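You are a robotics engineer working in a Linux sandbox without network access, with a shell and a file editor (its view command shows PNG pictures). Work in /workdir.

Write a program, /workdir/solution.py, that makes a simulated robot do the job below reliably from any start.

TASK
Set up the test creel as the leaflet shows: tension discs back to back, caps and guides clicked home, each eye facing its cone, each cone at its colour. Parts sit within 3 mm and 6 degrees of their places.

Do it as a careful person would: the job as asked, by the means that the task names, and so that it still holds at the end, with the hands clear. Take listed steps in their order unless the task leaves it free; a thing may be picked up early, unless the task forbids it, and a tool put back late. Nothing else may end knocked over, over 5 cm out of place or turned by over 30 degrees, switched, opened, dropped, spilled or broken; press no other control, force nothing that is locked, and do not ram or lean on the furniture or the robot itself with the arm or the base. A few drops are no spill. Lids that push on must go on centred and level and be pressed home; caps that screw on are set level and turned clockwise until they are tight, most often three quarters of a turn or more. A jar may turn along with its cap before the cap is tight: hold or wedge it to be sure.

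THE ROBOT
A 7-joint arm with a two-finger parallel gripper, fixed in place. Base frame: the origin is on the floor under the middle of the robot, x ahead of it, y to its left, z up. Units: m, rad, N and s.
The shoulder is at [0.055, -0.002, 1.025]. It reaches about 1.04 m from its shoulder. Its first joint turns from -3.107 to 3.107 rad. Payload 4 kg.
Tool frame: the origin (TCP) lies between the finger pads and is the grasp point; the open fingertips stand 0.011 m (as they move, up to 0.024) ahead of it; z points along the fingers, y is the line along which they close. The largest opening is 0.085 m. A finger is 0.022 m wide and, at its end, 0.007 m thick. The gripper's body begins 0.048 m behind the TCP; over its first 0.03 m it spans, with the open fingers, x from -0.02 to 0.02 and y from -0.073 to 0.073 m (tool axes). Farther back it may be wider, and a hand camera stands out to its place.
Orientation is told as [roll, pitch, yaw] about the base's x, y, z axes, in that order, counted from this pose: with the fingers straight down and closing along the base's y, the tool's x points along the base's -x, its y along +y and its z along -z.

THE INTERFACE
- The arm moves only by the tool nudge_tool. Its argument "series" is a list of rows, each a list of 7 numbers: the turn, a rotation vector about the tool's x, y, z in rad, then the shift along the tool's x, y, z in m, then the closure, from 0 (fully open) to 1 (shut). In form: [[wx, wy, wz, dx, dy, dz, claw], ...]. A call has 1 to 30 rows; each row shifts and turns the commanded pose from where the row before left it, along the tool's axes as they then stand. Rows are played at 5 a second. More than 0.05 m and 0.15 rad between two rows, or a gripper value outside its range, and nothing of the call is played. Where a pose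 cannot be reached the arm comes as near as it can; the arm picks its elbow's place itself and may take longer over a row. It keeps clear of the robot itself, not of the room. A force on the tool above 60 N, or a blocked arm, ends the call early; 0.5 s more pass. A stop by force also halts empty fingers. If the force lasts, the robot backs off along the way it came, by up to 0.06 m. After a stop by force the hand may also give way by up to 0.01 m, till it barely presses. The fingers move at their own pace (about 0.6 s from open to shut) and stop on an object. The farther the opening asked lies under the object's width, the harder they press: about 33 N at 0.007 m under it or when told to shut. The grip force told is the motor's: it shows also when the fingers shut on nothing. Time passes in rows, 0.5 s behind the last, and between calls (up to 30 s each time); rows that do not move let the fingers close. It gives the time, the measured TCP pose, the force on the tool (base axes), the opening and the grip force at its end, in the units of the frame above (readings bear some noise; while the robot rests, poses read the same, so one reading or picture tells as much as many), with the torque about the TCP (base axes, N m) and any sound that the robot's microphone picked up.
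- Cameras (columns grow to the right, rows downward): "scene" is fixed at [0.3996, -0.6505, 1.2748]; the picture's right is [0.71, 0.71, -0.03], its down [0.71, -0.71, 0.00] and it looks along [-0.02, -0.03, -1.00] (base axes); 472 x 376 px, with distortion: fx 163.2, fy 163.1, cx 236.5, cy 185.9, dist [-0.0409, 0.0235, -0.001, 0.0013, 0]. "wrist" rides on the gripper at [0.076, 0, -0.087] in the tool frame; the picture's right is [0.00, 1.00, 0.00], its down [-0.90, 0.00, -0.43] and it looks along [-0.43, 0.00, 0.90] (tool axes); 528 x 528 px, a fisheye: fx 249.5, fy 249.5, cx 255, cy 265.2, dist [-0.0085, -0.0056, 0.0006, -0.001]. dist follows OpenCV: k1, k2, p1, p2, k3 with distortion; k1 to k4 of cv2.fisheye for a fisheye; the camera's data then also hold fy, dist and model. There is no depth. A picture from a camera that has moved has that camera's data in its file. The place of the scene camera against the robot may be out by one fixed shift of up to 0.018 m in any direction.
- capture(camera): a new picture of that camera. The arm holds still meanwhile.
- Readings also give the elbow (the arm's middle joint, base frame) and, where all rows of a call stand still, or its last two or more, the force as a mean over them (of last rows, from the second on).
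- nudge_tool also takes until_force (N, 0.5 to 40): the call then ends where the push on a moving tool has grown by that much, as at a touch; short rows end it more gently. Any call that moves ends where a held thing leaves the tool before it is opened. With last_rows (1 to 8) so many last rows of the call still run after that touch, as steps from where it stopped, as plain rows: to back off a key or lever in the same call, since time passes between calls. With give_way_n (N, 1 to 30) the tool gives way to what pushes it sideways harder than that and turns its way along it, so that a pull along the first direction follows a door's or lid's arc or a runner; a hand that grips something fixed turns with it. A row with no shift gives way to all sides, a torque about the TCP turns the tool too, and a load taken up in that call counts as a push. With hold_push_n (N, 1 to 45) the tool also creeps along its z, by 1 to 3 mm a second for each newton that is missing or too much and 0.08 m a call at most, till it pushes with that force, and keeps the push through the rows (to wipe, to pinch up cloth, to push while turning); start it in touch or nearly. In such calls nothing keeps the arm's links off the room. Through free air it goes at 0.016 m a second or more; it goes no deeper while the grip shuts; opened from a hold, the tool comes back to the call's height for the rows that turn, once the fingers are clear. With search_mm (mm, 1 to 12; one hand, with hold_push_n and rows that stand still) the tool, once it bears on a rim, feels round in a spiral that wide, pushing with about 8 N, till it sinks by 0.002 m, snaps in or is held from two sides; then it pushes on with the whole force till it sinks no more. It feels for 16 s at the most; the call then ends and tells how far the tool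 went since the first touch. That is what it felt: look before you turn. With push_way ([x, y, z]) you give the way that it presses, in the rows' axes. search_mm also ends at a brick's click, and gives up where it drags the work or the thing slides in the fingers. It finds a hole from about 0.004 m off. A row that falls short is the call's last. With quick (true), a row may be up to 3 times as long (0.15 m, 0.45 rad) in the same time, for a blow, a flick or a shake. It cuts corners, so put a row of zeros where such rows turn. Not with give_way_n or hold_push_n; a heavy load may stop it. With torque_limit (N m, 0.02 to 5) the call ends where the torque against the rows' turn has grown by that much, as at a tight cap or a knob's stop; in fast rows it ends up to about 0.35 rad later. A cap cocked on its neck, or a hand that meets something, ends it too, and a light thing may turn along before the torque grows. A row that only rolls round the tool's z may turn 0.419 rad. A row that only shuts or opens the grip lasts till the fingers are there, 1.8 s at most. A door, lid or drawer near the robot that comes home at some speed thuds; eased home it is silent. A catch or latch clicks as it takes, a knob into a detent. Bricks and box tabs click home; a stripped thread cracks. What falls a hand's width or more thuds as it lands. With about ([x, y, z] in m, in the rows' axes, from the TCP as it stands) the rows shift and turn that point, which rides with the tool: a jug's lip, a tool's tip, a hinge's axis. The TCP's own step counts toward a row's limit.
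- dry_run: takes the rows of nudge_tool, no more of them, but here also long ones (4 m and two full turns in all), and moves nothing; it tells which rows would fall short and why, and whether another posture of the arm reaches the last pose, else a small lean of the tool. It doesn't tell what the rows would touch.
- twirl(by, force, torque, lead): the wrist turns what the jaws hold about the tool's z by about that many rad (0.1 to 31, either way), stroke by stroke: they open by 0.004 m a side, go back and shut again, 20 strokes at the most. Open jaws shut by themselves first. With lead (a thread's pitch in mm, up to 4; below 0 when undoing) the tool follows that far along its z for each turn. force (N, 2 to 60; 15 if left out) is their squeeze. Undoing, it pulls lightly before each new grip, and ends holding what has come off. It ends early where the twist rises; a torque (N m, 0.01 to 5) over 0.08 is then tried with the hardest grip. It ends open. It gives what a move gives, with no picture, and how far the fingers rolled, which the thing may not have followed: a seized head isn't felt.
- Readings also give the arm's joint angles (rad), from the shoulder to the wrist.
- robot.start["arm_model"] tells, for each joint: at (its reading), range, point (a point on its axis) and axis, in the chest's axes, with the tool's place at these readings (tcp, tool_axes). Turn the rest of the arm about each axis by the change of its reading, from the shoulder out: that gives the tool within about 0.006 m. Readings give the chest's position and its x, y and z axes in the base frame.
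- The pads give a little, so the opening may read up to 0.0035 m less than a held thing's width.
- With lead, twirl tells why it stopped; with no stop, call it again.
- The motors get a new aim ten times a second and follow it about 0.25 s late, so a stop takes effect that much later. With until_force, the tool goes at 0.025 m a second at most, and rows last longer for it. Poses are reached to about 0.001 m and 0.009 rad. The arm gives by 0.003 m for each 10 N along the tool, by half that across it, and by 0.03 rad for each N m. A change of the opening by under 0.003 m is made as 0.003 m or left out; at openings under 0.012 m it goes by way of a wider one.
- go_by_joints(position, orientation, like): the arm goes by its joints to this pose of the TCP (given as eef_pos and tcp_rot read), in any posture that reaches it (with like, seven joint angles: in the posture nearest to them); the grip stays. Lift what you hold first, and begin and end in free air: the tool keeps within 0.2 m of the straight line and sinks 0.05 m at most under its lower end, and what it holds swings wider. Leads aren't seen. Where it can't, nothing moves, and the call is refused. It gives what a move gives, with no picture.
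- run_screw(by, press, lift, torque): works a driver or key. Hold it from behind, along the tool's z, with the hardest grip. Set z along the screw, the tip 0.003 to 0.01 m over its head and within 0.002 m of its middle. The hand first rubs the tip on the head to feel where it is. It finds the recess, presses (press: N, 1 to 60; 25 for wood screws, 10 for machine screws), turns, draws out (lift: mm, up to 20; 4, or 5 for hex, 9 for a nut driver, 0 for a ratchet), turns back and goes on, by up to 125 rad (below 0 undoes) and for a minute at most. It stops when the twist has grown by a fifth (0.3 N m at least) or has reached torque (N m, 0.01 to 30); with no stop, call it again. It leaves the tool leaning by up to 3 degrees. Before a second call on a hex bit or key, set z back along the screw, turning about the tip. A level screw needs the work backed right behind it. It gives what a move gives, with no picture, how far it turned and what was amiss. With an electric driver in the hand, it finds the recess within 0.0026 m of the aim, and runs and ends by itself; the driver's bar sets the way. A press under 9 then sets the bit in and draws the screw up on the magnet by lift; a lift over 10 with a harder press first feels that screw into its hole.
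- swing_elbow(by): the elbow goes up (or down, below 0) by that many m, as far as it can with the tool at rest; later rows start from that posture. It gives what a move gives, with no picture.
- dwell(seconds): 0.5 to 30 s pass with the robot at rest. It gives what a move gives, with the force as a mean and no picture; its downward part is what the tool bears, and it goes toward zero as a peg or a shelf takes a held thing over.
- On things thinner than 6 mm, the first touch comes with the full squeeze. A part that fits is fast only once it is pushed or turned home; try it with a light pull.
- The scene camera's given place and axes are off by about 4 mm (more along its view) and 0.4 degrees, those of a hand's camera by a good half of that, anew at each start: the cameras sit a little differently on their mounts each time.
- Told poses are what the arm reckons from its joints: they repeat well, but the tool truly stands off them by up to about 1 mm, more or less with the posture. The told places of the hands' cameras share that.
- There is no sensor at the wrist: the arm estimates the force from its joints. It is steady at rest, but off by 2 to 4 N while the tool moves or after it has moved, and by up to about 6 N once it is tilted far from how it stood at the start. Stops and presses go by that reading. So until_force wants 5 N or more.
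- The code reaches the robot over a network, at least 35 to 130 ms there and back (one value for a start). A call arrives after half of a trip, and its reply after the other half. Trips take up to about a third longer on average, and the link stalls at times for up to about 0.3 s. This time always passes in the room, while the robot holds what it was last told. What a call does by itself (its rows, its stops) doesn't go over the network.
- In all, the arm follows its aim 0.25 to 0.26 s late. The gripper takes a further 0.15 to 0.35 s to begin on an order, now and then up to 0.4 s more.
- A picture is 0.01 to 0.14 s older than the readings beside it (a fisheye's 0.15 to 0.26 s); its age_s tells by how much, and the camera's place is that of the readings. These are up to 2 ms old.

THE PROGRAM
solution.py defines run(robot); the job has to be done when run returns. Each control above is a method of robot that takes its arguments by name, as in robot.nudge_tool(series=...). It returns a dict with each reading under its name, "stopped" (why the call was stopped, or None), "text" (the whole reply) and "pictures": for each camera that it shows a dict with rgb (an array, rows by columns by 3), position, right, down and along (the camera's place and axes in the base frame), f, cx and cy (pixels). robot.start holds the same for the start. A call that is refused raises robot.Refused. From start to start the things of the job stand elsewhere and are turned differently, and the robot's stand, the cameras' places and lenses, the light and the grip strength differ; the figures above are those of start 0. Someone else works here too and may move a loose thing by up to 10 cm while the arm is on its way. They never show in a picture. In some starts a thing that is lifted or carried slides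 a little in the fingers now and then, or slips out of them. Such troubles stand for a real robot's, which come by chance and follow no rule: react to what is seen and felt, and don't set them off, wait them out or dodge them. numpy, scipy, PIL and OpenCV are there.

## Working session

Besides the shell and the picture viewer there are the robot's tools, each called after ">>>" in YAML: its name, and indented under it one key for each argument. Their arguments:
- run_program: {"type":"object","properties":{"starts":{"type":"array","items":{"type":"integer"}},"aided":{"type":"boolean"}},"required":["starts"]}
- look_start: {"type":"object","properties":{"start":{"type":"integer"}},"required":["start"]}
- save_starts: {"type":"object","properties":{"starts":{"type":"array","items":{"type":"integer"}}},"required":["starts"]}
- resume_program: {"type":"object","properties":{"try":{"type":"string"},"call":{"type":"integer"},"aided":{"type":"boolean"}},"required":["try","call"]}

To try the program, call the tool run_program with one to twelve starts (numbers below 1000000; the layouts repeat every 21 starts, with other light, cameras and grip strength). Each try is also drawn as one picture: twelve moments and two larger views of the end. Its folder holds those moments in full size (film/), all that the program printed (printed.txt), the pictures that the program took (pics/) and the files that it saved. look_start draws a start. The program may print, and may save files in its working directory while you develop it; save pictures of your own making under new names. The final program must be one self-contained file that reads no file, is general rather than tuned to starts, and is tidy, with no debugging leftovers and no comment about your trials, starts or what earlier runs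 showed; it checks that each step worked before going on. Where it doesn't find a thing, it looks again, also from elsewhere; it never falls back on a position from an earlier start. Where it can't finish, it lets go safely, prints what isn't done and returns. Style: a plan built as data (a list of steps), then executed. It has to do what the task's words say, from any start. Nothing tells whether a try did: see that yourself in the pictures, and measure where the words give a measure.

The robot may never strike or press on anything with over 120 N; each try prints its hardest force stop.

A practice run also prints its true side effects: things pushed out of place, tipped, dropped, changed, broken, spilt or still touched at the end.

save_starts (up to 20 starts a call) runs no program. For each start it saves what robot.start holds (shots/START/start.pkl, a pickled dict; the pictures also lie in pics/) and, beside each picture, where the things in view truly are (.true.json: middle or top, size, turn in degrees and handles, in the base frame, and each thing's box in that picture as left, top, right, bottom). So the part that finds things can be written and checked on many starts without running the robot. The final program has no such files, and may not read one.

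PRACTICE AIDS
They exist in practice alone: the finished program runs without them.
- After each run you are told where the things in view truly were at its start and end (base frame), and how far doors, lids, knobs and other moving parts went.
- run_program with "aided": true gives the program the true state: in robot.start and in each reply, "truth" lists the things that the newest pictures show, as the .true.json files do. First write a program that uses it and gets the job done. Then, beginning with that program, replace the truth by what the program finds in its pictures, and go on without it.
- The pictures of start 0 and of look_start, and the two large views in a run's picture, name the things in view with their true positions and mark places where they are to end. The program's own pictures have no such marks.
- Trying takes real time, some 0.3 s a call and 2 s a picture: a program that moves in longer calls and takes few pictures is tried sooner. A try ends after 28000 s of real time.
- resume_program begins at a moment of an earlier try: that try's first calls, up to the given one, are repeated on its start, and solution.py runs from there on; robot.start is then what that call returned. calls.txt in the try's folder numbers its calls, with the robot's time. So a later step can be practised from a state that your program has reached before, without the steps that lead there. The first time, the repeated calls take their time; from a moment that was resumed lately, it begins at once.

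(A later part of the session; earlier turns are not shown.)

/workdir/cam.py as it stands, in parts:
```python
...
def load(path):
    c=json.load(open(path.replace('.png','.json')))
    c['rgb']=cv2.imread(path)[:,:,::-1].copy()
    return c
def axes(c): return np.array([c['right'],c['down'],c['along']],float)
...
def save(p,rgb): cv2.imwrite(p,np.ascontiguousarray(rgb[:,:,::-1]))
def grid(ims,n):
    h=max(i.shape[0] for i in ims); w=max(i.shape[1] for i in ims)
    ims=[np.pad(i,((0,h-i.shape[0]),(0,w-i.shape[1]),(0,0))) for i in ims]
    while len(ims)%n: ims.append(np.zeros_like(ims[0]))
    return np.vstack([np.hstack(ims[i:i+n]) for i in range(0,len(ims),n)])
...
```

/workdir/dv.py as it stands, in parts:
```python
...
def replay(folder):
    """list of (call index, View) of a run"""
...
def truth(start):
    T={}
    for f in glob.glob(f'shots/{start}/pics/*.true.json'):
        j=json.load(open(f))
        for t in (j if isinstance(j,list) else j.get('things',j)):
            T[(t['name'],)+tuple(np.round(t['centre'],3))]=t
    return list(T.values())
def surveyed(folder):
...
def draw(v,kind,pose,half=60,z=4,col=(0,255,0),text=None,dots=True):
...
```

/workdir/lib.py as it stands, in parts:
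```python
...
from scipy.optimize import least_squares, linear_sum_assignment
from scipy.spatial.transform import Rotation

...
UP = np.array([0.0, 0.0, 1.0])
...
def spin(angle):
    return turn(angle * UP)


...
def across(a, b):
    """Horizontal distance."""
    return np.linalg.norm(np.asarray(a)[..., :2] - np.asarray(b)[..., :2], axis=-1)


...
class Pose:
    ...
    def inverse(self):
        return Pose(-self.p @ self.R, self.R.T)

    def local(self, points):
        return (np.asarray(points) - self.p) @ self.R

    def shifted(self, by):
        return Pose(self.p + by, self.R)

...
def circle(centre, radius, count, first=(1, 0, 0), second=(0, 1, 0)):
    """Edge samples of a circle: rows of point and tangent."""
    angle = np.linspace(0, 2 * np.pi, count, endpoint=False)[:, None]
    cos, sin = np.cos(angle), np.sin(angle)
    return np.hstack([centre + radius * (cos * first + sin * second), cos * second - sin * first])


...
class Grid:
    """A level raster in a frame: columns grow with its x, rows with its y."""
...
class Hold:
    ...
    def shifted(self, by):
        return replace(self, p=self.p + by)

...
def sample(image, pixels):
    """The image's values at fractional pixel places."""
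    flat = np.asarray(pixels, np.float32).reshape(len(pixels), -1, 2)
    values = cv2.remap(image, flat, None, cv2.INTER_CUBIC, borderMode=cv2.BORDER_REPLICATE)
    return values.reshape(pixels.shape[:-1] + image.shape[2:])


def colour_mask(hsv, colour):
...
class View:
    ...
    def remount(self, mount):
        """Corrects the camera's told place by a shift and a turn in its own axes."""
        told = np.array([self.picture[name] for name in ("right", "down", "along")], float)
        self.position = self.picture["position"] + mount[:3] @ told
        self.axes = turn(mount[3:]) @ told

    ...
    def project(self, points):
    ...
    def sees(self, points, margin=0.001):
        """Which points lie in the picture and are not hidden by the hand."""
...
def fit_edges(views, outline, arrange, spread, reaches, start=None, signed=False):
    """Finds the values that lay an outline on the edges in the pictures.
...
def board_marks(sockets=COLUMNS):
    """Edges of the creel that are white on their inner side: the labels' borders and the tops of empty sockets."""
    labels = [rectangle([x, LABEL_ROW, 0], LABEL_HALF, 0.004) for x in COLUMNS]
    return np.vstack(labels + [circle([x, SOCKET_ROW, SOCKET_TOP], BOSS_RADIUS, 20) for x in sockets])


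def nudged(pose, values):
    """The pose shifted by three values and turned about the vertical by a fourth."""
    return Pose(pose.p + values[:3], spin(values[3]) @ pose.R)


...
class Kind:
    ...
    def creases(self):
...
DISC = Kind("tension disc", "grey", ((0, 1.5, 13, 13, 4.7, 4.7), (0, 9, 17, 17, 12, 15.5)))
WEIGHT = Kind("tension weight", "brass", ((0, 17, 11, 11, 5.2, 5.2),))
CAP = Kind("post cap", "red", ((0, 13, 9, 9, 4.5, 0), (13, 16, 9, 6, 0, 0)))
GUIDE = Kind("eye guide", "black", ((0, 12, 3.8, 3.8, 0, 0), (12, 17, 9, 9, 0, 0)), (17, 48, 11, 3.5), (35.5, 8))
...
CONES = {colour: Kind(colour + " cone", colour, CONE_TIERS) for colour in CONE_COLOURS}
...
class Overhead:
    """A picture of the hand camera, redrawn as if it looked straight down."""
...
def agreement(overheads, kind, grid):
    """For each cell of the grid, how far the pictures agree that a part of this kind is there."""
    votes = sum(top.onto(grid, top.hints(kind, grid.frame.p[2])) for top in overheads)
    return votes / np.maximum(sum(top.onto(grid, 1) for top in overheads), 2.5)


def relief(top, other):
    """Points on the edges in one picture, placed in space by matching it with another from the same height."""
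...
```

View /workdir/v/a.png

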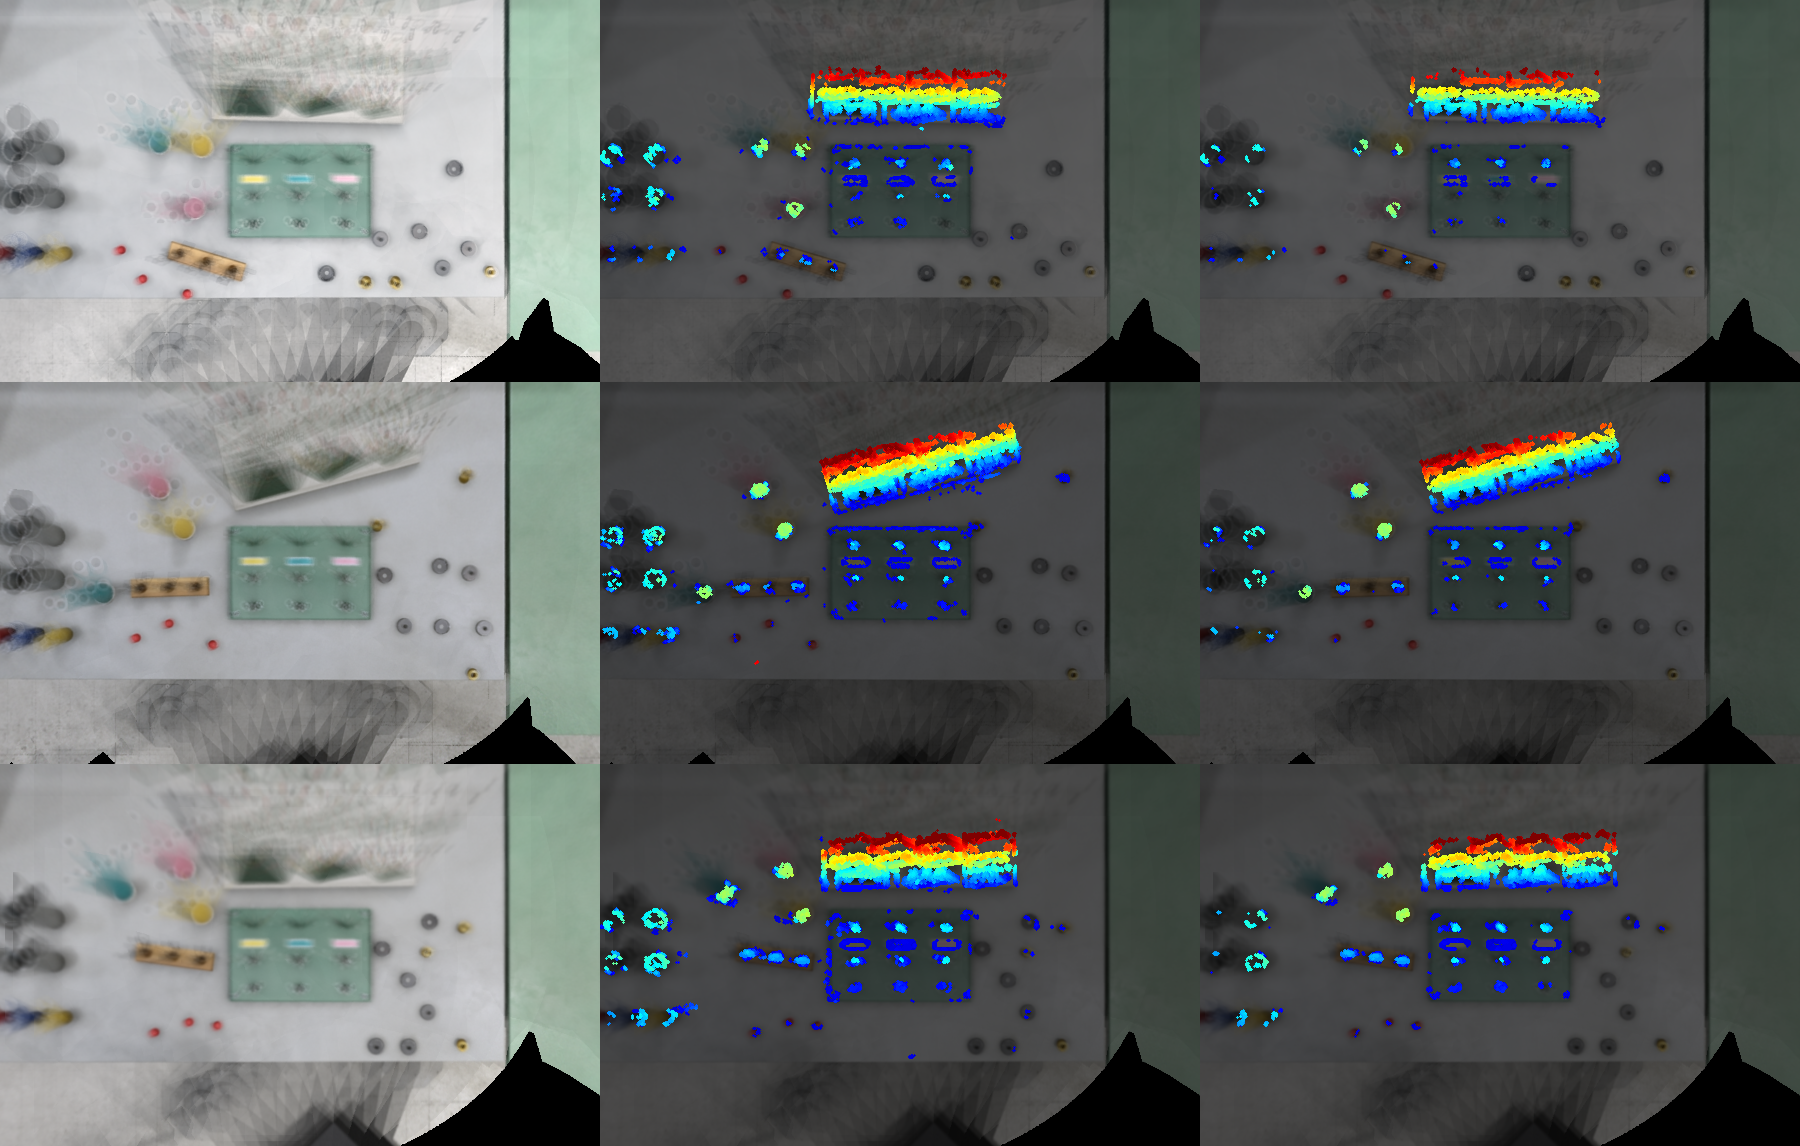

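```bash
cd /workdir && cat >> src/f_find.py <<'E'
def standing_points(overheads, bench):
    """Points on whatever stands on the bench, where two pairs of pictures agree on them."""
    clouds = [relief(a, b) for a, b in zip(overheads, overheads[1:]) if abs(a.range - b.range) < 0.005]
    clouds = [cloud[cloud[:, 2] > bench.p[2] + 0.02] for cloud in clouds]
    points = np.vstack(clouds)
    points = points[sum(cKDTree(cloud).query(points)[0] < 0.006 for cloud in clouds) >= 2]
    points = points[cKDTree(points).query_ball_point(points, 0.015, return_length=True) >= 10]
    return np.unique(np.round(points / 0.006), axis=0) * 0.006


@dataclass(eq=False)
class Part:
    kind: Kind
    pose: Pose
    score: float = 1.0

    @property
    def middle(self):
        return self.pose(self.kind.height / 2 * UP)

    @property
    def inverted(self):
        return self.pose.R[2, 2] < 0


def colour_match(view, kind, pose):
    """How much more of the part's colour lies inside its silhouette than just round it."""
    pixels = view.project(pose(kind.creases[:, :3]))
    low = np.maximum(pixels.min(0).astype(int) - 8, 0)
    high = np.maximum(pixels.max(0).astype(int) + 9, low)
    coloured = colour_mask(view.hsv[low[1]:high[1], low[0]:high[0]], kind.colour)
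    if not coloured.size:
        return 0.0
    inside = np.zeros(coloured.shape, np.uint8)
    cv2.fillConvexPoly(inside, cv2.convexHull(np.int32(16 * (pixels - low))), 1, shift=4)
    distance = cv2.distanceTransform(1 - inside, cv2.DIST_L2, 3)
    around = (distance > 2) & (distance < 7)
    return (coloured * inside).sum() / (inside.sum() + 1) - (coloured & around).sum() / (around.sum() + 1)


def fit_part(views, kind, guess, spread, reaches=(5, 3, 1.5)):
    """The part near a guessed pose, scored by its edges and its colour."""
    values, score = fit_edges(views, kind.outline, lambda v: nudged(guess, v), spread, reaches)
    pose = nudged(guess, values)
    if kind is not DISC:
        score = np.sqrt(score * max(0.0, np.mean([colour_match(view, kind, pose) for view in views])))
    return Part(kind, pose, score)


def spots(overheads, kind, grid, count=14):
    """The places on the grid's level that look most like a part of this kind."""
    score, least = agreement(overheads, kind, grid), 0.3
    if kind is not DISC:
        size = kind.radius / grid.cell
        score, least = cv2.GaussianBlur(score ** 2, (0, 0), size / 2) - cv2.GaussianBlur(score ** 2, (0, 0), 2 * size), 0.08
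    peaks = (score == ndimage.maximum_filter(score, round(2.4 * kind.radius / grid.cell))) & (score > least)
    return grid.points[peaks][np.argsort(-score[peaks])[:count]].astype(float)


E
sed -i 's/^from scipy.spatial.transform/from scipy.spatial import cKDTree\nfrom scipy.spatial.transform/' src/a_head.py; cat src/[a-z]_*.py > lib.py
cat > t3.py <<'E'
from dv import *
import sys
FL=np.diag([1.,-1,-1])
def go(folder):
  B,vs=surveyed(folder); T=truth(int(folder.split('start')[1])%21)
  bench=B.shifted(-.014*UP)
  O=[Overhead(v,bench) for v in vs[5:31]]
  G=lambda h:Grid(bench.shifted(h*UP),(.6,.36),.002)
  out=[]
  for kind,lev,base in [(DISC,.009,0),(WEIGHT,.009,0),(CAP,.008,0),(GUIDE,.035,.01)]+[(c,.045,0) for c in CONES.values()]:
    for rank,p in enumerate(spots(O,kind,G(lev))):
        V=sorted([o.view for o in O if o.view.sees(p[None],.012)[0]],key=lambda v:np.linalg.norm(v.position-p))[:5]
        if not V: continue
        b=p+(base-lev)*UP
        F=[fit_part(V,kind,Pose(b,B.R),(.004,.004,.001,.4 if kind is GUIDE else .001))]
        if kind is DISC: F.append(fit_part(V,kind,Pose(b+.009*UP,FL),(.004,.004,.001,.001)))
        f=max(F,key=lambda f:f.score)
        t=min(T,key=lambda t:across(t['centre'],f.middle)); d=f.middle-t['centre']
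        ok=across(d,0*UP)<.012 and kind.name.split()[-1] in t['name']
        ex=[]
        if kind is DISC:
            c=f.middle-.0045*UP
            def ring(v,r,z): return np.log(sample(v.rgb,v.project(circle(c+z*UP,r,24)[:,:3])).mean(1).clip(0)+40)
            rough=[np.mean([np.abs(a-np.median(a)).mean() for a in [np.r_[ring(v,.009,.009),ring(v,.011,.009),ring(v,.013,.009)]]]) for v in V]
            dark=[ring(v,.0015,.008).mean()-np.median(ring(v,.026,0)) for v in V]
            lit=[ring(v,.0015,.001).mean()-np.median(ring(v,.026,0)) for v in V]
            ex=[F[0].score,F[1].score,np.median(rough),np.median(dark),np.median(np.abs(lit))]
        out.append((folder,kind.name,ok,rank,f.score,d*1e3,t['tilt'],ex,B.local(f.middle),t['name']))
  return out
if __name__=='__main__':
  from multiprocessing import Pool
  t=time.time()
  R=sum(Pool(2).map(go,sorted(glob.glob('runs/00[89]_*'))),[]); print(time.time()-t)
  pickle.dump(R,open('t3.pkl','wb'))
E
export OMP_NUM_THREADS=1 OPENBLAS_NUM_THREADS=1; python3 t3.py; cat > t3r.py <<'E'
import pickle,numpy as np
np.set_printoptions(precision=2,suppress=True,linewidth=200)
R=pickle.load(open('t3.pkl','rb'))
for k in dict.fromkeys(r[1] for r in R):
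    g=[r for r in R if r[1]==k and r[2]]; b=sorted([r for r in R if r[1]==k and not r[2]],key=lambda r:-r[4])
    print(k,len(g),'rank',max(r[3] for r in g),'score',np.sort([r[4] for r in g])[:5],'err',np.abs([r[5] for r in g]).max(0),'false',len(b),np.array([r[4] for r in b[:16]]))
for t in (0,180):
    X=np.array([r[7] for r in R if r[1]=='tension disc' and r[2] and r[6]==t]); X=np.c_[X,X[:,0]-X[:,1]]
    print(t,len(X)); print(np.percentile(X,[0,10,50,90,100],axis=0))
E
python3 t3r.py
```

```text
68.99376201629639
tension disc 60 rank 9 score [0.39 0.44 0.46 0.47 0.48] err [2.35 2.02 2.21] false 80 [0.48 0.47 0.47 0.46 0.46 0.46 0.45 0.44 0.44 0.44 0.43 0.43 0.43 0.43 0.42 0.42]
tension weight 30 rank 6 score [0.33 0.39 0.43 0.5  0.52] err [5.05 3.56 2.48] false 53 [0.53 0.52 0.52 0.5  0.49 0.49 0.48 0.48 0.48 0.44 0.36 0.35 0.33 0.32 0.32 0.32]
post cap 20 rank 2 score [0.63 0.65 0.65 0.68 0.68] err [1.59 1.33 1.09] false 10 [0.8  0.78 0.71 0.71 0.7  0.69 0.68 0.67 0.6  0.51]
eye guide 9 rank 13 score [0.3  0.35 0.4  0.42 0.42] err [4.   1.28 4.2 ] false 129 [0.58 0.53 0.52 0.51 0.49 0.47 0.47 0.46 0.45 0.44 0.44 0.43 0.42 0.42 0.41 0.41]
yellow cone 10 rank 0 score [0.59 0.63 0.64 0.66 0.66] err [2.34 1.21 1.45] false 35 [0.26 0.24 0.24 0.23 0.23 0.21 0.21 0.21 0.2  0.18 0.15 0.14 0.14 0.14 0.13 0.13]
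teal cone 10 rank 0 score [0.39 0.46 0.47 0.47 0.52] err [2.71 5.9  2.92] false 9 [0.14 0.14 0.14 0.13 0.12 0.12 0.11 0.11 0.1 ]
pink cone 10 rank 0 score [0.54 0.64 0.68 0.69 0.69] err [1.96 2.13 2.91] false 9 [0.17 0.15 0.15 0.14 0.14 0.13 0.12 0.11 0.11]
0 30
[[ 0.54  0.43  0.06 -0.52  0.06  0.02]
 [ 0.58  0.48  0.08 -0.38  0.07  0.05]
 [ 0.65  0.54  0.13 -0.16  0.11  0.09]
 [ 0.73  0.6   0.19 -0.09  0.12  0.22]
 [ 0.75  0.63  0.21 -0.07  0.13  0.26]]
180 30
[[ 0.39  0.35  0.01 -1.07  0.3   0.  ]
 [ 0.47  0.41  0.02 -0.98  0.48  0.02]
 [ 0.52  0.46  0.03 -0.82  0.66  0.06]
 [ 0.6   0.53  0.07 -0.62  0.73  0.07]
 [ 0.65  0.6   0.09 -0.58  0.76  0.08]]
```

```bash
cd /workdir && cat > t4.py <<'E'
from dv import *
ims=[]
for folder in ['runs/008_start2','runs/008_start3','runs/008_start5','runs/008_start6','runs/009_start9']:
  B,vs=surveyed(folder); T=truth(int(folder.split('start')[1])%21)
  for kind,name,tl in((DISC,'disc',0),(DISC,'disc',180),(WEIGHT,'weight',0),(GUIDE,'guide',0),(CONES['teal'],'teal',0)):
    t=[t for t in T if name in t['name'] and t['tilt']==tl][0]; p=np.array(t['centre'])
    V=sorted([v for v in vs[5:] if v.sees(p[None],.012)[0]],key=lambda v:np.linalg.norm(v.position-p))[:5]
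    P=Pose(np.r_[p[:2],t['foot_top_z'][tl>0]],np.diag([1.,-1,-1]) if tl else spin(np.radians(t['yaw'])))
    h=60 if name=='teal' else 22.5
    for v in (V[0],V[min(3,len(V)-1)]): ims.append(draw(v,kind,P,h,90/h))
cam.save('v/a.png',cam.grid(ims,10))
E
python3 t4.py
```

```text
(no output)
```

View /workdir/v/a.png

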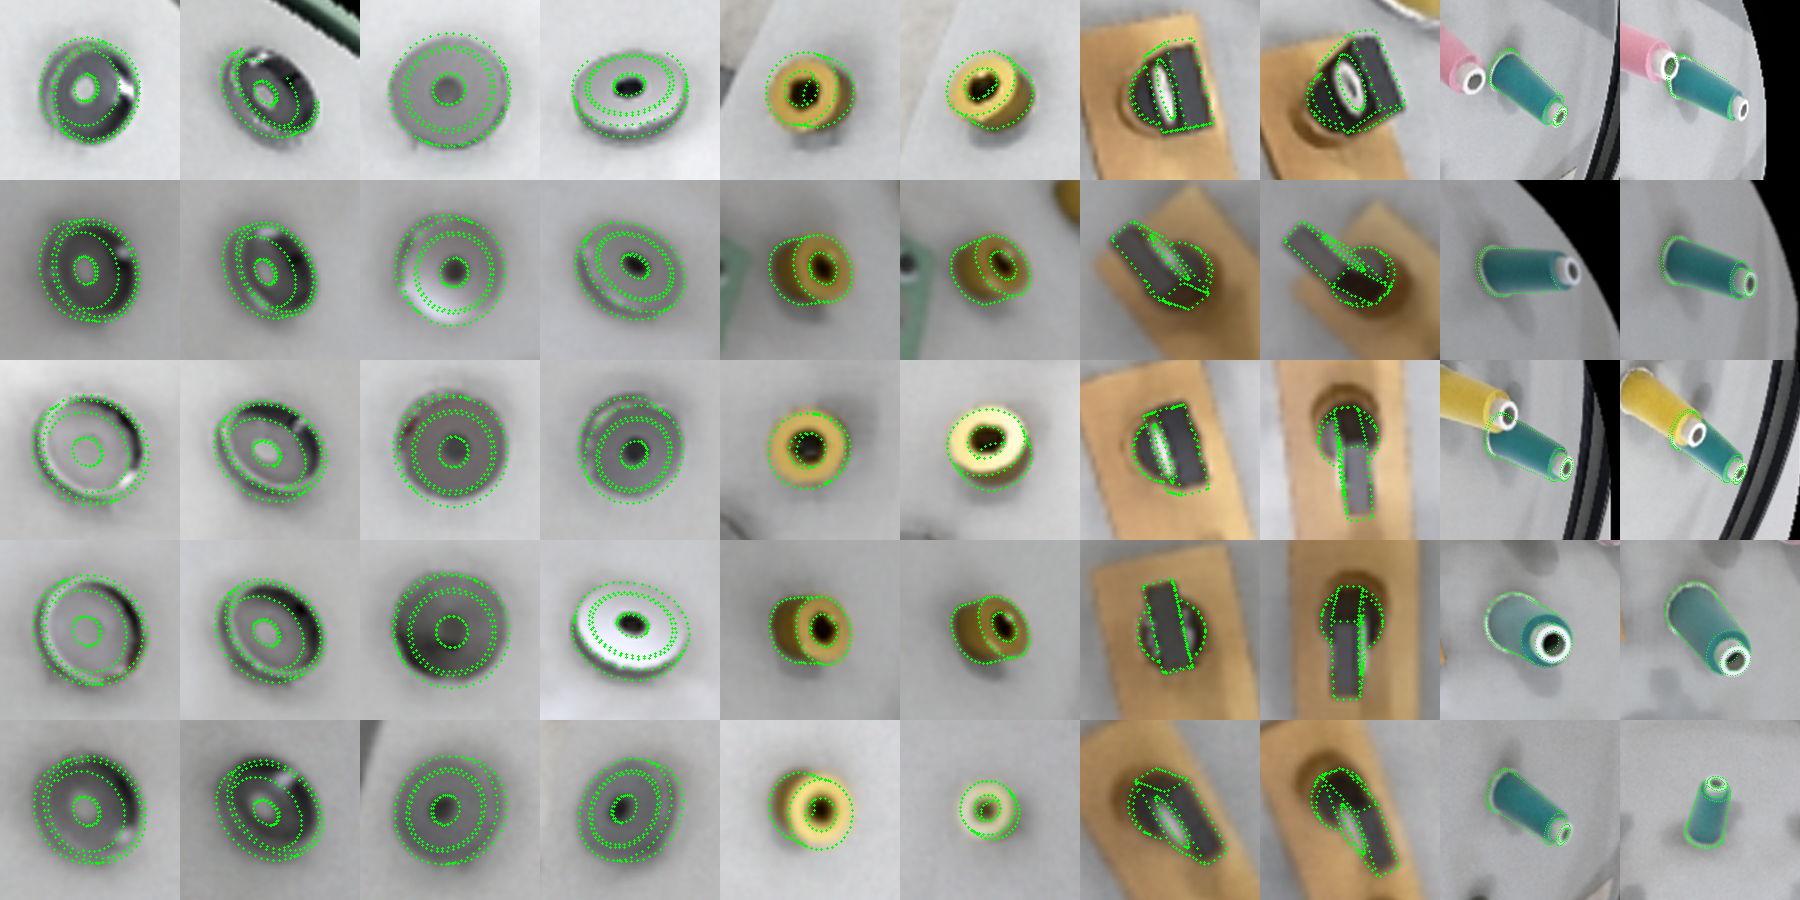

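```bash
cd /workdir && cat > t5.py <<'E'
from dv import *
np.set_printoptions(precision=1,suppress=True,linewidth=200)
for folder in ['runs/008_start2','runs/009_start9']:
  B,vs=surveyed(folder); log=pickle.load(open(folder+'/log.pkl','rb'))
  M=board_marks()
  print(folder,[k for k in log[vs[3].call][2]],vs[3].picture.get('age_s'))
  for v in vs[1:]:
    if v.sees(B(M[:,:3])).mean()<.5: continue
    x,s=fit_edges([v],lambda *_:M,lambda a:nudged(B,a),(.003,.003,.003,.01),(4,2,1.5),signed=True)
    print(v.call,B.local(v.position)*1e3,'shift cam axes',v.axes@x[:3]*1e3,round(x[3]*1e3,1),round(s,2),'camtool',v.tool.local(np.array(v.picture['position']))*1e3,v.picture.get('age_s'))
E
python3 t5.py
```

```text
runs/008_start2 ['stopped', 'text', 'taken', 'pictures'] 0.177
3 [  5.1  35.3 329.2] shift cam axes [ 0.1 -0.  -0. ] 0.2 0.99 camtool [ 76.2   0.7 -87. ] 0.162
5 [ -3.4  34.7 242.5] shift cam axes [ 0.3  0.  -0.2] 1.2 0.95 camtool [ 76.5   0.6 -86.5] 0.166
7 [-64.2  58.  216.5] shift cam axes [ 0.   0.1 -0.1] -0.3 0.99 camtool [ 76.   -1.  -86.9] 0.177
10 [ 74.   43.2 216.5] shift cam axes [-0.  -0.1  0.2] -0.6 0.99 camtool [ 74.8  -0.2 -87. ] 0.179
14 [294.7  97.7 289.2] shift cam axes [ 0.5 -0.2 -0.9] -0.9 0.99 camtool [ 74.7   0.4 -86.9] 0.185
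16 [264.5  42.8 288.2] shift cam axes [ 0.1 -0.3 -1.1] -1.2 0.99 camtool [ 75.    0.4 -86.9] 0.179
18 [203.5  58.1 288.7] shift cam axes [ 0.2 -0.1 -0.1] -0.1 1.0 camtool [ 75.1   0.4 -86.7] 0.159
20 [163.1  10.2 288.4] shift cam axes [0.1 0.1 0.1] -1.2 1.0 camtool [ 74.4   0.3 -86.9] 0.163
22 [106.1  36.6 288.7] shift cam axes [-0.   0.1  0. ] -0.4 0.98 camtool [ 74.9   0.5 -86.8] 0.183
24 [ 56.6  -3.3 288.6] shift cam axes [ 0.2 -0.1  0.2] -1.0 1.0 camtool [ 75.1   0.5 -86.7] 0.167
26 [  7.3  34.8 288.8] shift cam axes [-0.2 -0.2  0.2] 0.0 0.99 camtool [ 75.    0.3 -86.6] 0.183
28 [-49.6   7.  288.2] shift cam axes [-0.2  0.1  0.4] -0.7 1.0 camtool [ 75.    0.3 -87. ] 0.16
30 [-89.9  53.3 288.1] shift cam axes [-0.1 -0.3  0.2] 0.1 1.0 camtool [ 75.1   0.7 -87. ] 0.174
32 [-151.3   36.7  289. ] shift cam axes [-0.3 -0.2  0.3] -0.2 1.0 camtool [ 75.1   0.5 -87. ] 0.178
runs/009_start9 ['stopped', 'text', 'taken', 'pictures'] 0.204
3 [  7.3  37.2 328. ] shift cam axes [-0.2  0.1 -0.4] 2.6 0.91 camtool [ 75.6   1.2 -87. ] 0.186
5 [ -5.   34.2 242.4] shift cam axes [-0.3  0.  -0.3] 0.3 0.98 camtool [ 75.4   0.8 -87. ] 0.182
7 [-61.9  60.  217.3] shift cam axes [ 0.1 -0.2  0. ] 0.2 0.94 camtool [ 76.4  -0.1 -87. ] 0.204
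10 [ 71.5  36.3 218. ] shift cam axes [0.  0.2 0.1] -0.1 0.95 camtool [ 74.8  -0.5 -87. ] 0.196
12 [328.4  73.3 288.9] shift cam axes [ 1.6 -0.9 -2.9] 2.1 0.64 camtool [ 74.9  -0.7 -86.8] 0.182
14 [258.   81.6 289.4] shift cam axes [ 1.2 -0.7 -1.9] 2.2 0.64 camtool [ 74.7  -0.8 -86.8] 0.197
16 [211.4  29.7 289.6] shift cam axes [ 0.1 -0.3 -0.7] -0.1 0.77 camtool [ 74.9  -1.  -87.1] 0.192
18 [146.4  54.9 289.6] shift cam axes [ 0.1 -0.3 -0.8] 2.1 0.82 camtool [ 74.6  -0.9 -87. ] 0.197
20 [ 88.8  14.7 289.4] shift cam axes [ 0.  -0.2 -0.4] 0.7 0.86 camtool [ 75.   -0.5 -87. ] 0.201
22 [ 30.5  54.3 290. ] shift cam axes [-0.2  0.  -0.6] 0.8 0.92 camtool [ 74.8   0.1 -87.1] 0.206
24 [-34.3  29.6 290.1] shift cam axes [-0.2  0.2 -0.6] 1.8 0.96 camtool [ 74.5  -0.2 -87.3] 0.201
26 [-81.4  82.6 290.2] shift cam axes [-0.6 -0.2  0.2] 2.0 0.92 camtool [ 74.8  -0.1 -86.6] 0.196
28 [-150.7   73.7  289.4] shift cam axes [-0.6  0.4 -0.1] 1.3 0.97 camtool [ 74.6   0.1 -86.8] 0.21
44 [-197.6   50.5  398.6] shift cam axes [ 1.3  0.  -1.8] 0.8 0.7 camtool [ 75.8   1.1 -87. ] 0.199
46 [-149.   -14.   398.8] shift cam axes [ 0.8 -0.3 -2.4] -3.8 0.76 camtool [ 75.5   1.2 -86.9] 0.194
48 [-68.9  -4.1 399.1] shift cam axes [ 0.6  0.6 -1.6] 0.7 0.82 camtool [ 75.5   0.6 -87.2] 0.199
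50 [ -7.4 -56.2 398.3] shift cam axes [ 0.5 -0.1 -1.5] -0.6 0.79 camtool [ 75.2   1.  -87. ] 0.183
52 [ 67.3 -26.7 398.5] shift cam axes [-0.2  0.  -2.8] 2.7 0.82 camtool [ 75.3   0.6 -87.3] 0.212
54 [140.9 -62.1 398.4] shift cam axes [-0.1 -1.  -2.4] 4.2 0.79 camtool [ 75.2   1.  -87.2] 0.183
56 [205.3 -14.3 399.5] shift cam axes [-0.3 -0.8 -3.3] 1.3 0.69 camtool [ 75.2   0.6 -87.4] 0.188
```

```bash
cd /workdir && python3 - <<'E'
from dv import *
np.set_printoptions(precision=2,suppress=True,linewidth=200)
log,vs=replay('runs/009_start9')
v=vs[0]; print(v.tool.local(np.array(v.picture['position']))*1e3)
def cp(p): return Pose(np.array(p['position']),np.array([p['right'],p['down'],p['along']]).T)
CT=cp(v.picture).inverse()@v.tool
for v in vs[1:8]:
    T=cp(v.picture)@CT; d=v.tool.inverse()@T
    print(v.call,d.p*1e3,Rotation.from_matrix(d.R).as_rotvec()*1e3,log[v.call-1][2]['time_s'],log[v.call][2]['taken'])
print(log[7][2]['text']); print(log[6][2]['text']); print(log[7][2]['pictures'])
E
head -12 runs/009_start9/calls.txt | cut -c1-150
```

```text
[ 76.43  -0.25 -86.85]
3 [-0.89  1.16 -0.17] [ 3.24 -0.28 -0.14] 11.1 
5 [-1.17  0.83 -0.22] [ 1.79 -1.21  1.24] 14.7 
7 [-0.09  0.15 -0.18] [-0.16 -0.36  0.7 ] 19.3 
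10 [-1.5  -0.39  0.02] [1.36 1.83 0.23] 27.1 
12 [-1.37 -0.57  0.17] [ 1.33  2.16 -0.23] 30.1 
14 [-1.55 -0.53  0.16] [0.08 2.18 0.27] 31.9 
16 [-1.31 -0.8  -0.01] [ 1.1   2.81 -0.2 ] 33.7 
taken
time_s: 19.3
eef_pos: [0.3587, -0.4284, 0.8858]
tcp_rot: [-0.003, 0.0, 0.199]
ft_force: [0.0, -0.1, -1.9]
mean force: [0.11, -0.06, -1.85]
wrist_torque: [-0.22, 0.09, -0.02]
width: 0.0851
finger_force: 0.1
joint angles: [-0.291, 1.091, 1.492, 1.506, -1.087, 1.527, -1.175]
elbow: [0.4169, -0.1188, 1.213]
joints allow a turn about the tool's z of: [1.92, -5.76]
chest position: [0.0001, 0.0001, 1.0248]
chest axes: [[1.0, 0.0, 0.0], [0.0, 1.0, 0.0], [0.0, 0.0, 1.0]]
{'wrist': {'position': array([ 0.28, -0.44,  0.97]), 'right': array([-0.2 ,  0.98, -0.  ]), 'down': array([0.88, 0.18, 0.43]), 'along': array([ 0.42,  0.08, -0.9 ]), 'f': 249.5, 'cx': 255.0, 'cy': 265.2, 'fy': 249.5, 'dist': array([-0.01, -0.01,  0.  , -0.  ]), 'model': 'fisheye', 'age_s': 0.204}}
1 10.2 s go_by_joints
2 11.1 s nudge_tool
3 11.2 s capture
4 14.7 s nudge_tool
5 14.8 s capture
6 19.3 s nudge_tool
7 19.3 s capture
8 25.9 s nudge_tool
9 27.1 s nudge_tool
10 27.1 s capture
11 30.1 s nudge_tool
12 30.1 s capture
```

```bash
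cd /workdir && cat > t6.py <<'E'
from dv import *
np.set_printoptions(precision=2,suppress=True,linewidth=200)
def cp(p): return Pose(np.array(p['position']),np.array([p['right'],p['down'],p['along']]).T)
def go(folder):
  B,vs=surveyed(folder)
  A=np.vstack([np.c_[v.tool.R,np.eye(3)] for v in vs]); b=np.concatenate([cp(v.picture).p-v.tool.p for v in vs])
  x=np.linalg.lstsq(A,b,rcond=None)[0]
  Rm=Rotation.from_matrix([v.tool.R.T@cp(v.picture).R for v in vs]).mean().as_matrix()
  r=np.concatenate([Rotation.from_matrix(cp(v.picture).R@(v.tool.R@Rm).T).as_rotvec() for v in vs])
  y=np.linalg.lstsq(A,r,rcond=None)[0]
  o=f'{folder} {x*1e3} res {(A@x-b).reshape(-1,3).std(0)*1e3} rot {y[3:]*1e3} res {(A@y-r).reshape(-1,3).std(0)*1e3}\n'
  M=board_marks(); U=[v for v in vs[1:] if v.sees(B(M[:,:3])).mean()>.5]
  for mode in (0,1):
    if mode:
      for v in U:
        C=v.tool@Pose(x[:3],Rm); v.picture.update(position=C.p,right=C.R[:,0],down=C.R[:,1],along=C.R[:,2])
    def arr(a):
        for v in U: v.remount(a[4:])
        return nudged(B,a)
    m=pickle.load(open(folder+'/cal.pkl','rb'))[2]
    a,s=fit_edges(U,lambda *_:M,arr,(0.01,0.01,0.01,0.03)+(0.003,)*3+(0.008,)*3,(4,2,1.5),np.r_[0,0,0,0,m],signed=True)
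    B2=arr(a)
    S=np.array([fit_edges([v],lambda *_:M,lambda a:nudged(B2,a),(.003,.003,.00001,.01),(2,1.5),signed=True)[0] for v in U])
    o+=f'   mode {mode} {a[:4]*1e3} dm {(a[4:]-m)*1e3} sup {s:.3f} per-view {S.std(0)*1e3} B {B2.p*1e3} {np.degrees(B2.yaw):.2f}\n'
  return o
from multiprocessing import Pool
print(''.join(Pool(2).map(go,['runs/008_start2','runs/008_start3','runs/008_start7','runs/009_start0','runs/009_start8','runs/009_start9'])))
E
OMP_NUM_THREADS=1 python3 t6.py
```

```text
runs/008_start2 [ 75.72  -0.08 -86.51  -0.16  -0.97   0.37] res [0.19 0.19 0.12] rot [ 0.34 -0.17  1.71] res [0.6  0.6  0.59]
   mode 0 [-0.   -0.01 -0.1  -1.43] dm [ 0.26  0.17  0.03 -0.62  1.03 -0.78] sup 0.991 per-view [0.13 0.13 0.   0.59] B [ 405.62 -407.75  753.68] 44.90
   mode 1 [ 0.02  0.74 -0.22 -1.04] dm [-0.95  0.16 -0.17  0.18 -2.74 -1.98] sup 0.987 per-view [0.21 0.17 0.   0.41] B [ 405.64 -407.    753.56] 44.92
runs/008_start3 [ 75.63  -0.01 -86.26  -0.11   0.9    0.69] res [0.17 0.11 0.19] rot [ 0.49 -0.22  1.93] res [0.71 0.69 0.42]
   mode 0 [-0.02  0.07  0.11  1.4 ] dm [ 0.23 -0.13 -0.38  0.89  0.58  1.74] sup 0.927 per-view [0.21 0.36 0.   1.83] B [ 512.64 -299.76  754.78] 45.00
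   mode 1 [-0.07 -0.98 -0.52  1.07] dm [ 0.34  0.17 -0.33  0.47  1.21  1.34] sup 0.937 per-view [0.21 0.25 0.   1.09] B [ 512.59 -300.8   754.16] 44.98
runs/008_start7 [ 75.77   0.02 -87.     1.01  -0.21  -0.09] res [0.21 0.16 0.13] rot [ 0.04 -0.7  -0.47] res [0.48 0.54 0.91]
   mode 0 [-0.03  0.05  0.25  5.47] dm [-1.07  0.47 -0.17 -1.54 -5.26  3.79] sup 0.989 per-view [0.16 0.18 0.   0.96] B [575.59  99.94 753.81] 90.03
   mode 1 [-1.18  0.2   0.06  5.58] dm [-0.86  0.52  0.06 -2.08 -4.1   4.56] sup 0.978 per-view [0.24 0.26 0.   0.84] B [574.44 100.09 753.61] 90.04
runs/009_start0 [ 75.73   0.04 -86.84   0.99   0.21   0.08] res [0.19 0.17 0.13] rot [-0.17  0.46 -0.1 ] res [0.66 0.6  0.78]
   mode 0 [-0.1  -0.01  0.74 -2.38] dm [ 0.45 -0.16 -0.66  1.47  2.13 -1.54] sup 0.926 per-view [0.59 0.75 0.   3.3 ] B [ 478.13 -477.38  754.48] 45.02
   mode 1 [-1.05 -0.31  0.58 -2.86] dm [ 0.14 -0.26 -0.51  1.72  1.4  -2.2 ] sup 0.924 per-view [0.66 0.67 0.   3.29] B [ 477.17 -477.68  754.33] 44.99
runs/009_start8 [ 75.68   0.02 -86.94  -0.65   0.67  -0.03] res [0.12 0.18 0.18] rot [ 0.93 -0.07  0.12] res [0.61 0.69 0.67]
   mode 0 [ 0.01  0.13 -0.17  3.08] dm [-0.55 -0.31 -0.21  1.84 -2.71  2.1 ] sup 0.981 per-view [0.22 0.31 0.   1.66] B [ 477.38 -405.28  754.33] 45.10
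   mode 1 [ 0.5  -0.88 -0.48  2.7 ] dm [-0.59  0.18  0.27  0.5  -3.04  1.63] sup 0.980 per-view [0.29 0.29 0.   1.54] B [ 477.87 -406.28  754.02] 45.08
runs/009_start9 [ 75.62  -0.01 -87.04  -0.92  -0.33  -0.11] res [0.17 0.16 0.18] rot [ 1.36 -0.63  0.03] res [0.52 0.58 0.6 ]
   mode 0 [ 0.01  0.15  0.22 -1.55] dm [ 0.74  0.31  0.1  -1.03  3.14 -1.01] sup 0.834 per-view [0.37 0.27 0.   2.39] B [ 371.3  -441.09  755.37] 45.11
   mode 1 [ 0.64  0.13  0.84 -1.34] dm [ 0.92  0.72 -0.22 -1.48  3.24 -1.23] sup 0.831 per-view [0.35 0.23 0.   2.01] B [ 371.93 -441.12  755.98] 45.12
```

```bash
cd /workdir && python3 - <<'E'
from dv import *
np.set_printoptions(precision=2,suppress=True,linewidth=200)
def cp(p): return Pose(np.array(p['position']),np.array([p['right'],p['down'],p['along']]).T)
X=[]
for s in range(21):
    st=pickle.load(open(f'shots/{s}/start.pkl','rb')); p=st['pictures']['wrist']
    T=Pose(np.array(st['eef_pos']),Rotation.from_euler('xyz',st['tcp_rot']).as_matrix()@np.diag([-1.,1,-1]))
    c=T.inverse()@cp(p)
    X.append(np.r_[c.p*1e3,np.linalg.norm(c.p*1e3-[75.7,0,-86.9]),1e3*np.arctan2(-c.R[0,2],c.R[2,2]),c.R[:,0]*1e3,p['f'],p['cx'],p['cy'],np.abs(cp(p).R@cp(p).R.T-np.eye(3)).max()*1e3])
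X=np.array(X); print(X.mean(0),X.std(0),X.min(0),X.max(0),sep='\n')
E
```

```text
[  75.68   -0.19  -86.95    1.06  444.7    -0.12 1000.     -0.04  249.5   255.    265.2     0.1 ]
[0.75 0.72 0.15 0.18 0.8  1.27 0.   0.81 0.   0.   0.   0.04]
[  74.6    -1.35  -87.2     0.66  442.96   -2.8  1000.     -2.5   249.5   255.    265.2     0.03]
[  76.83    1.2   -86.7     1.4   446.38    2.1  1000.      1.5   249.5   255.    265.2     0.18]
```

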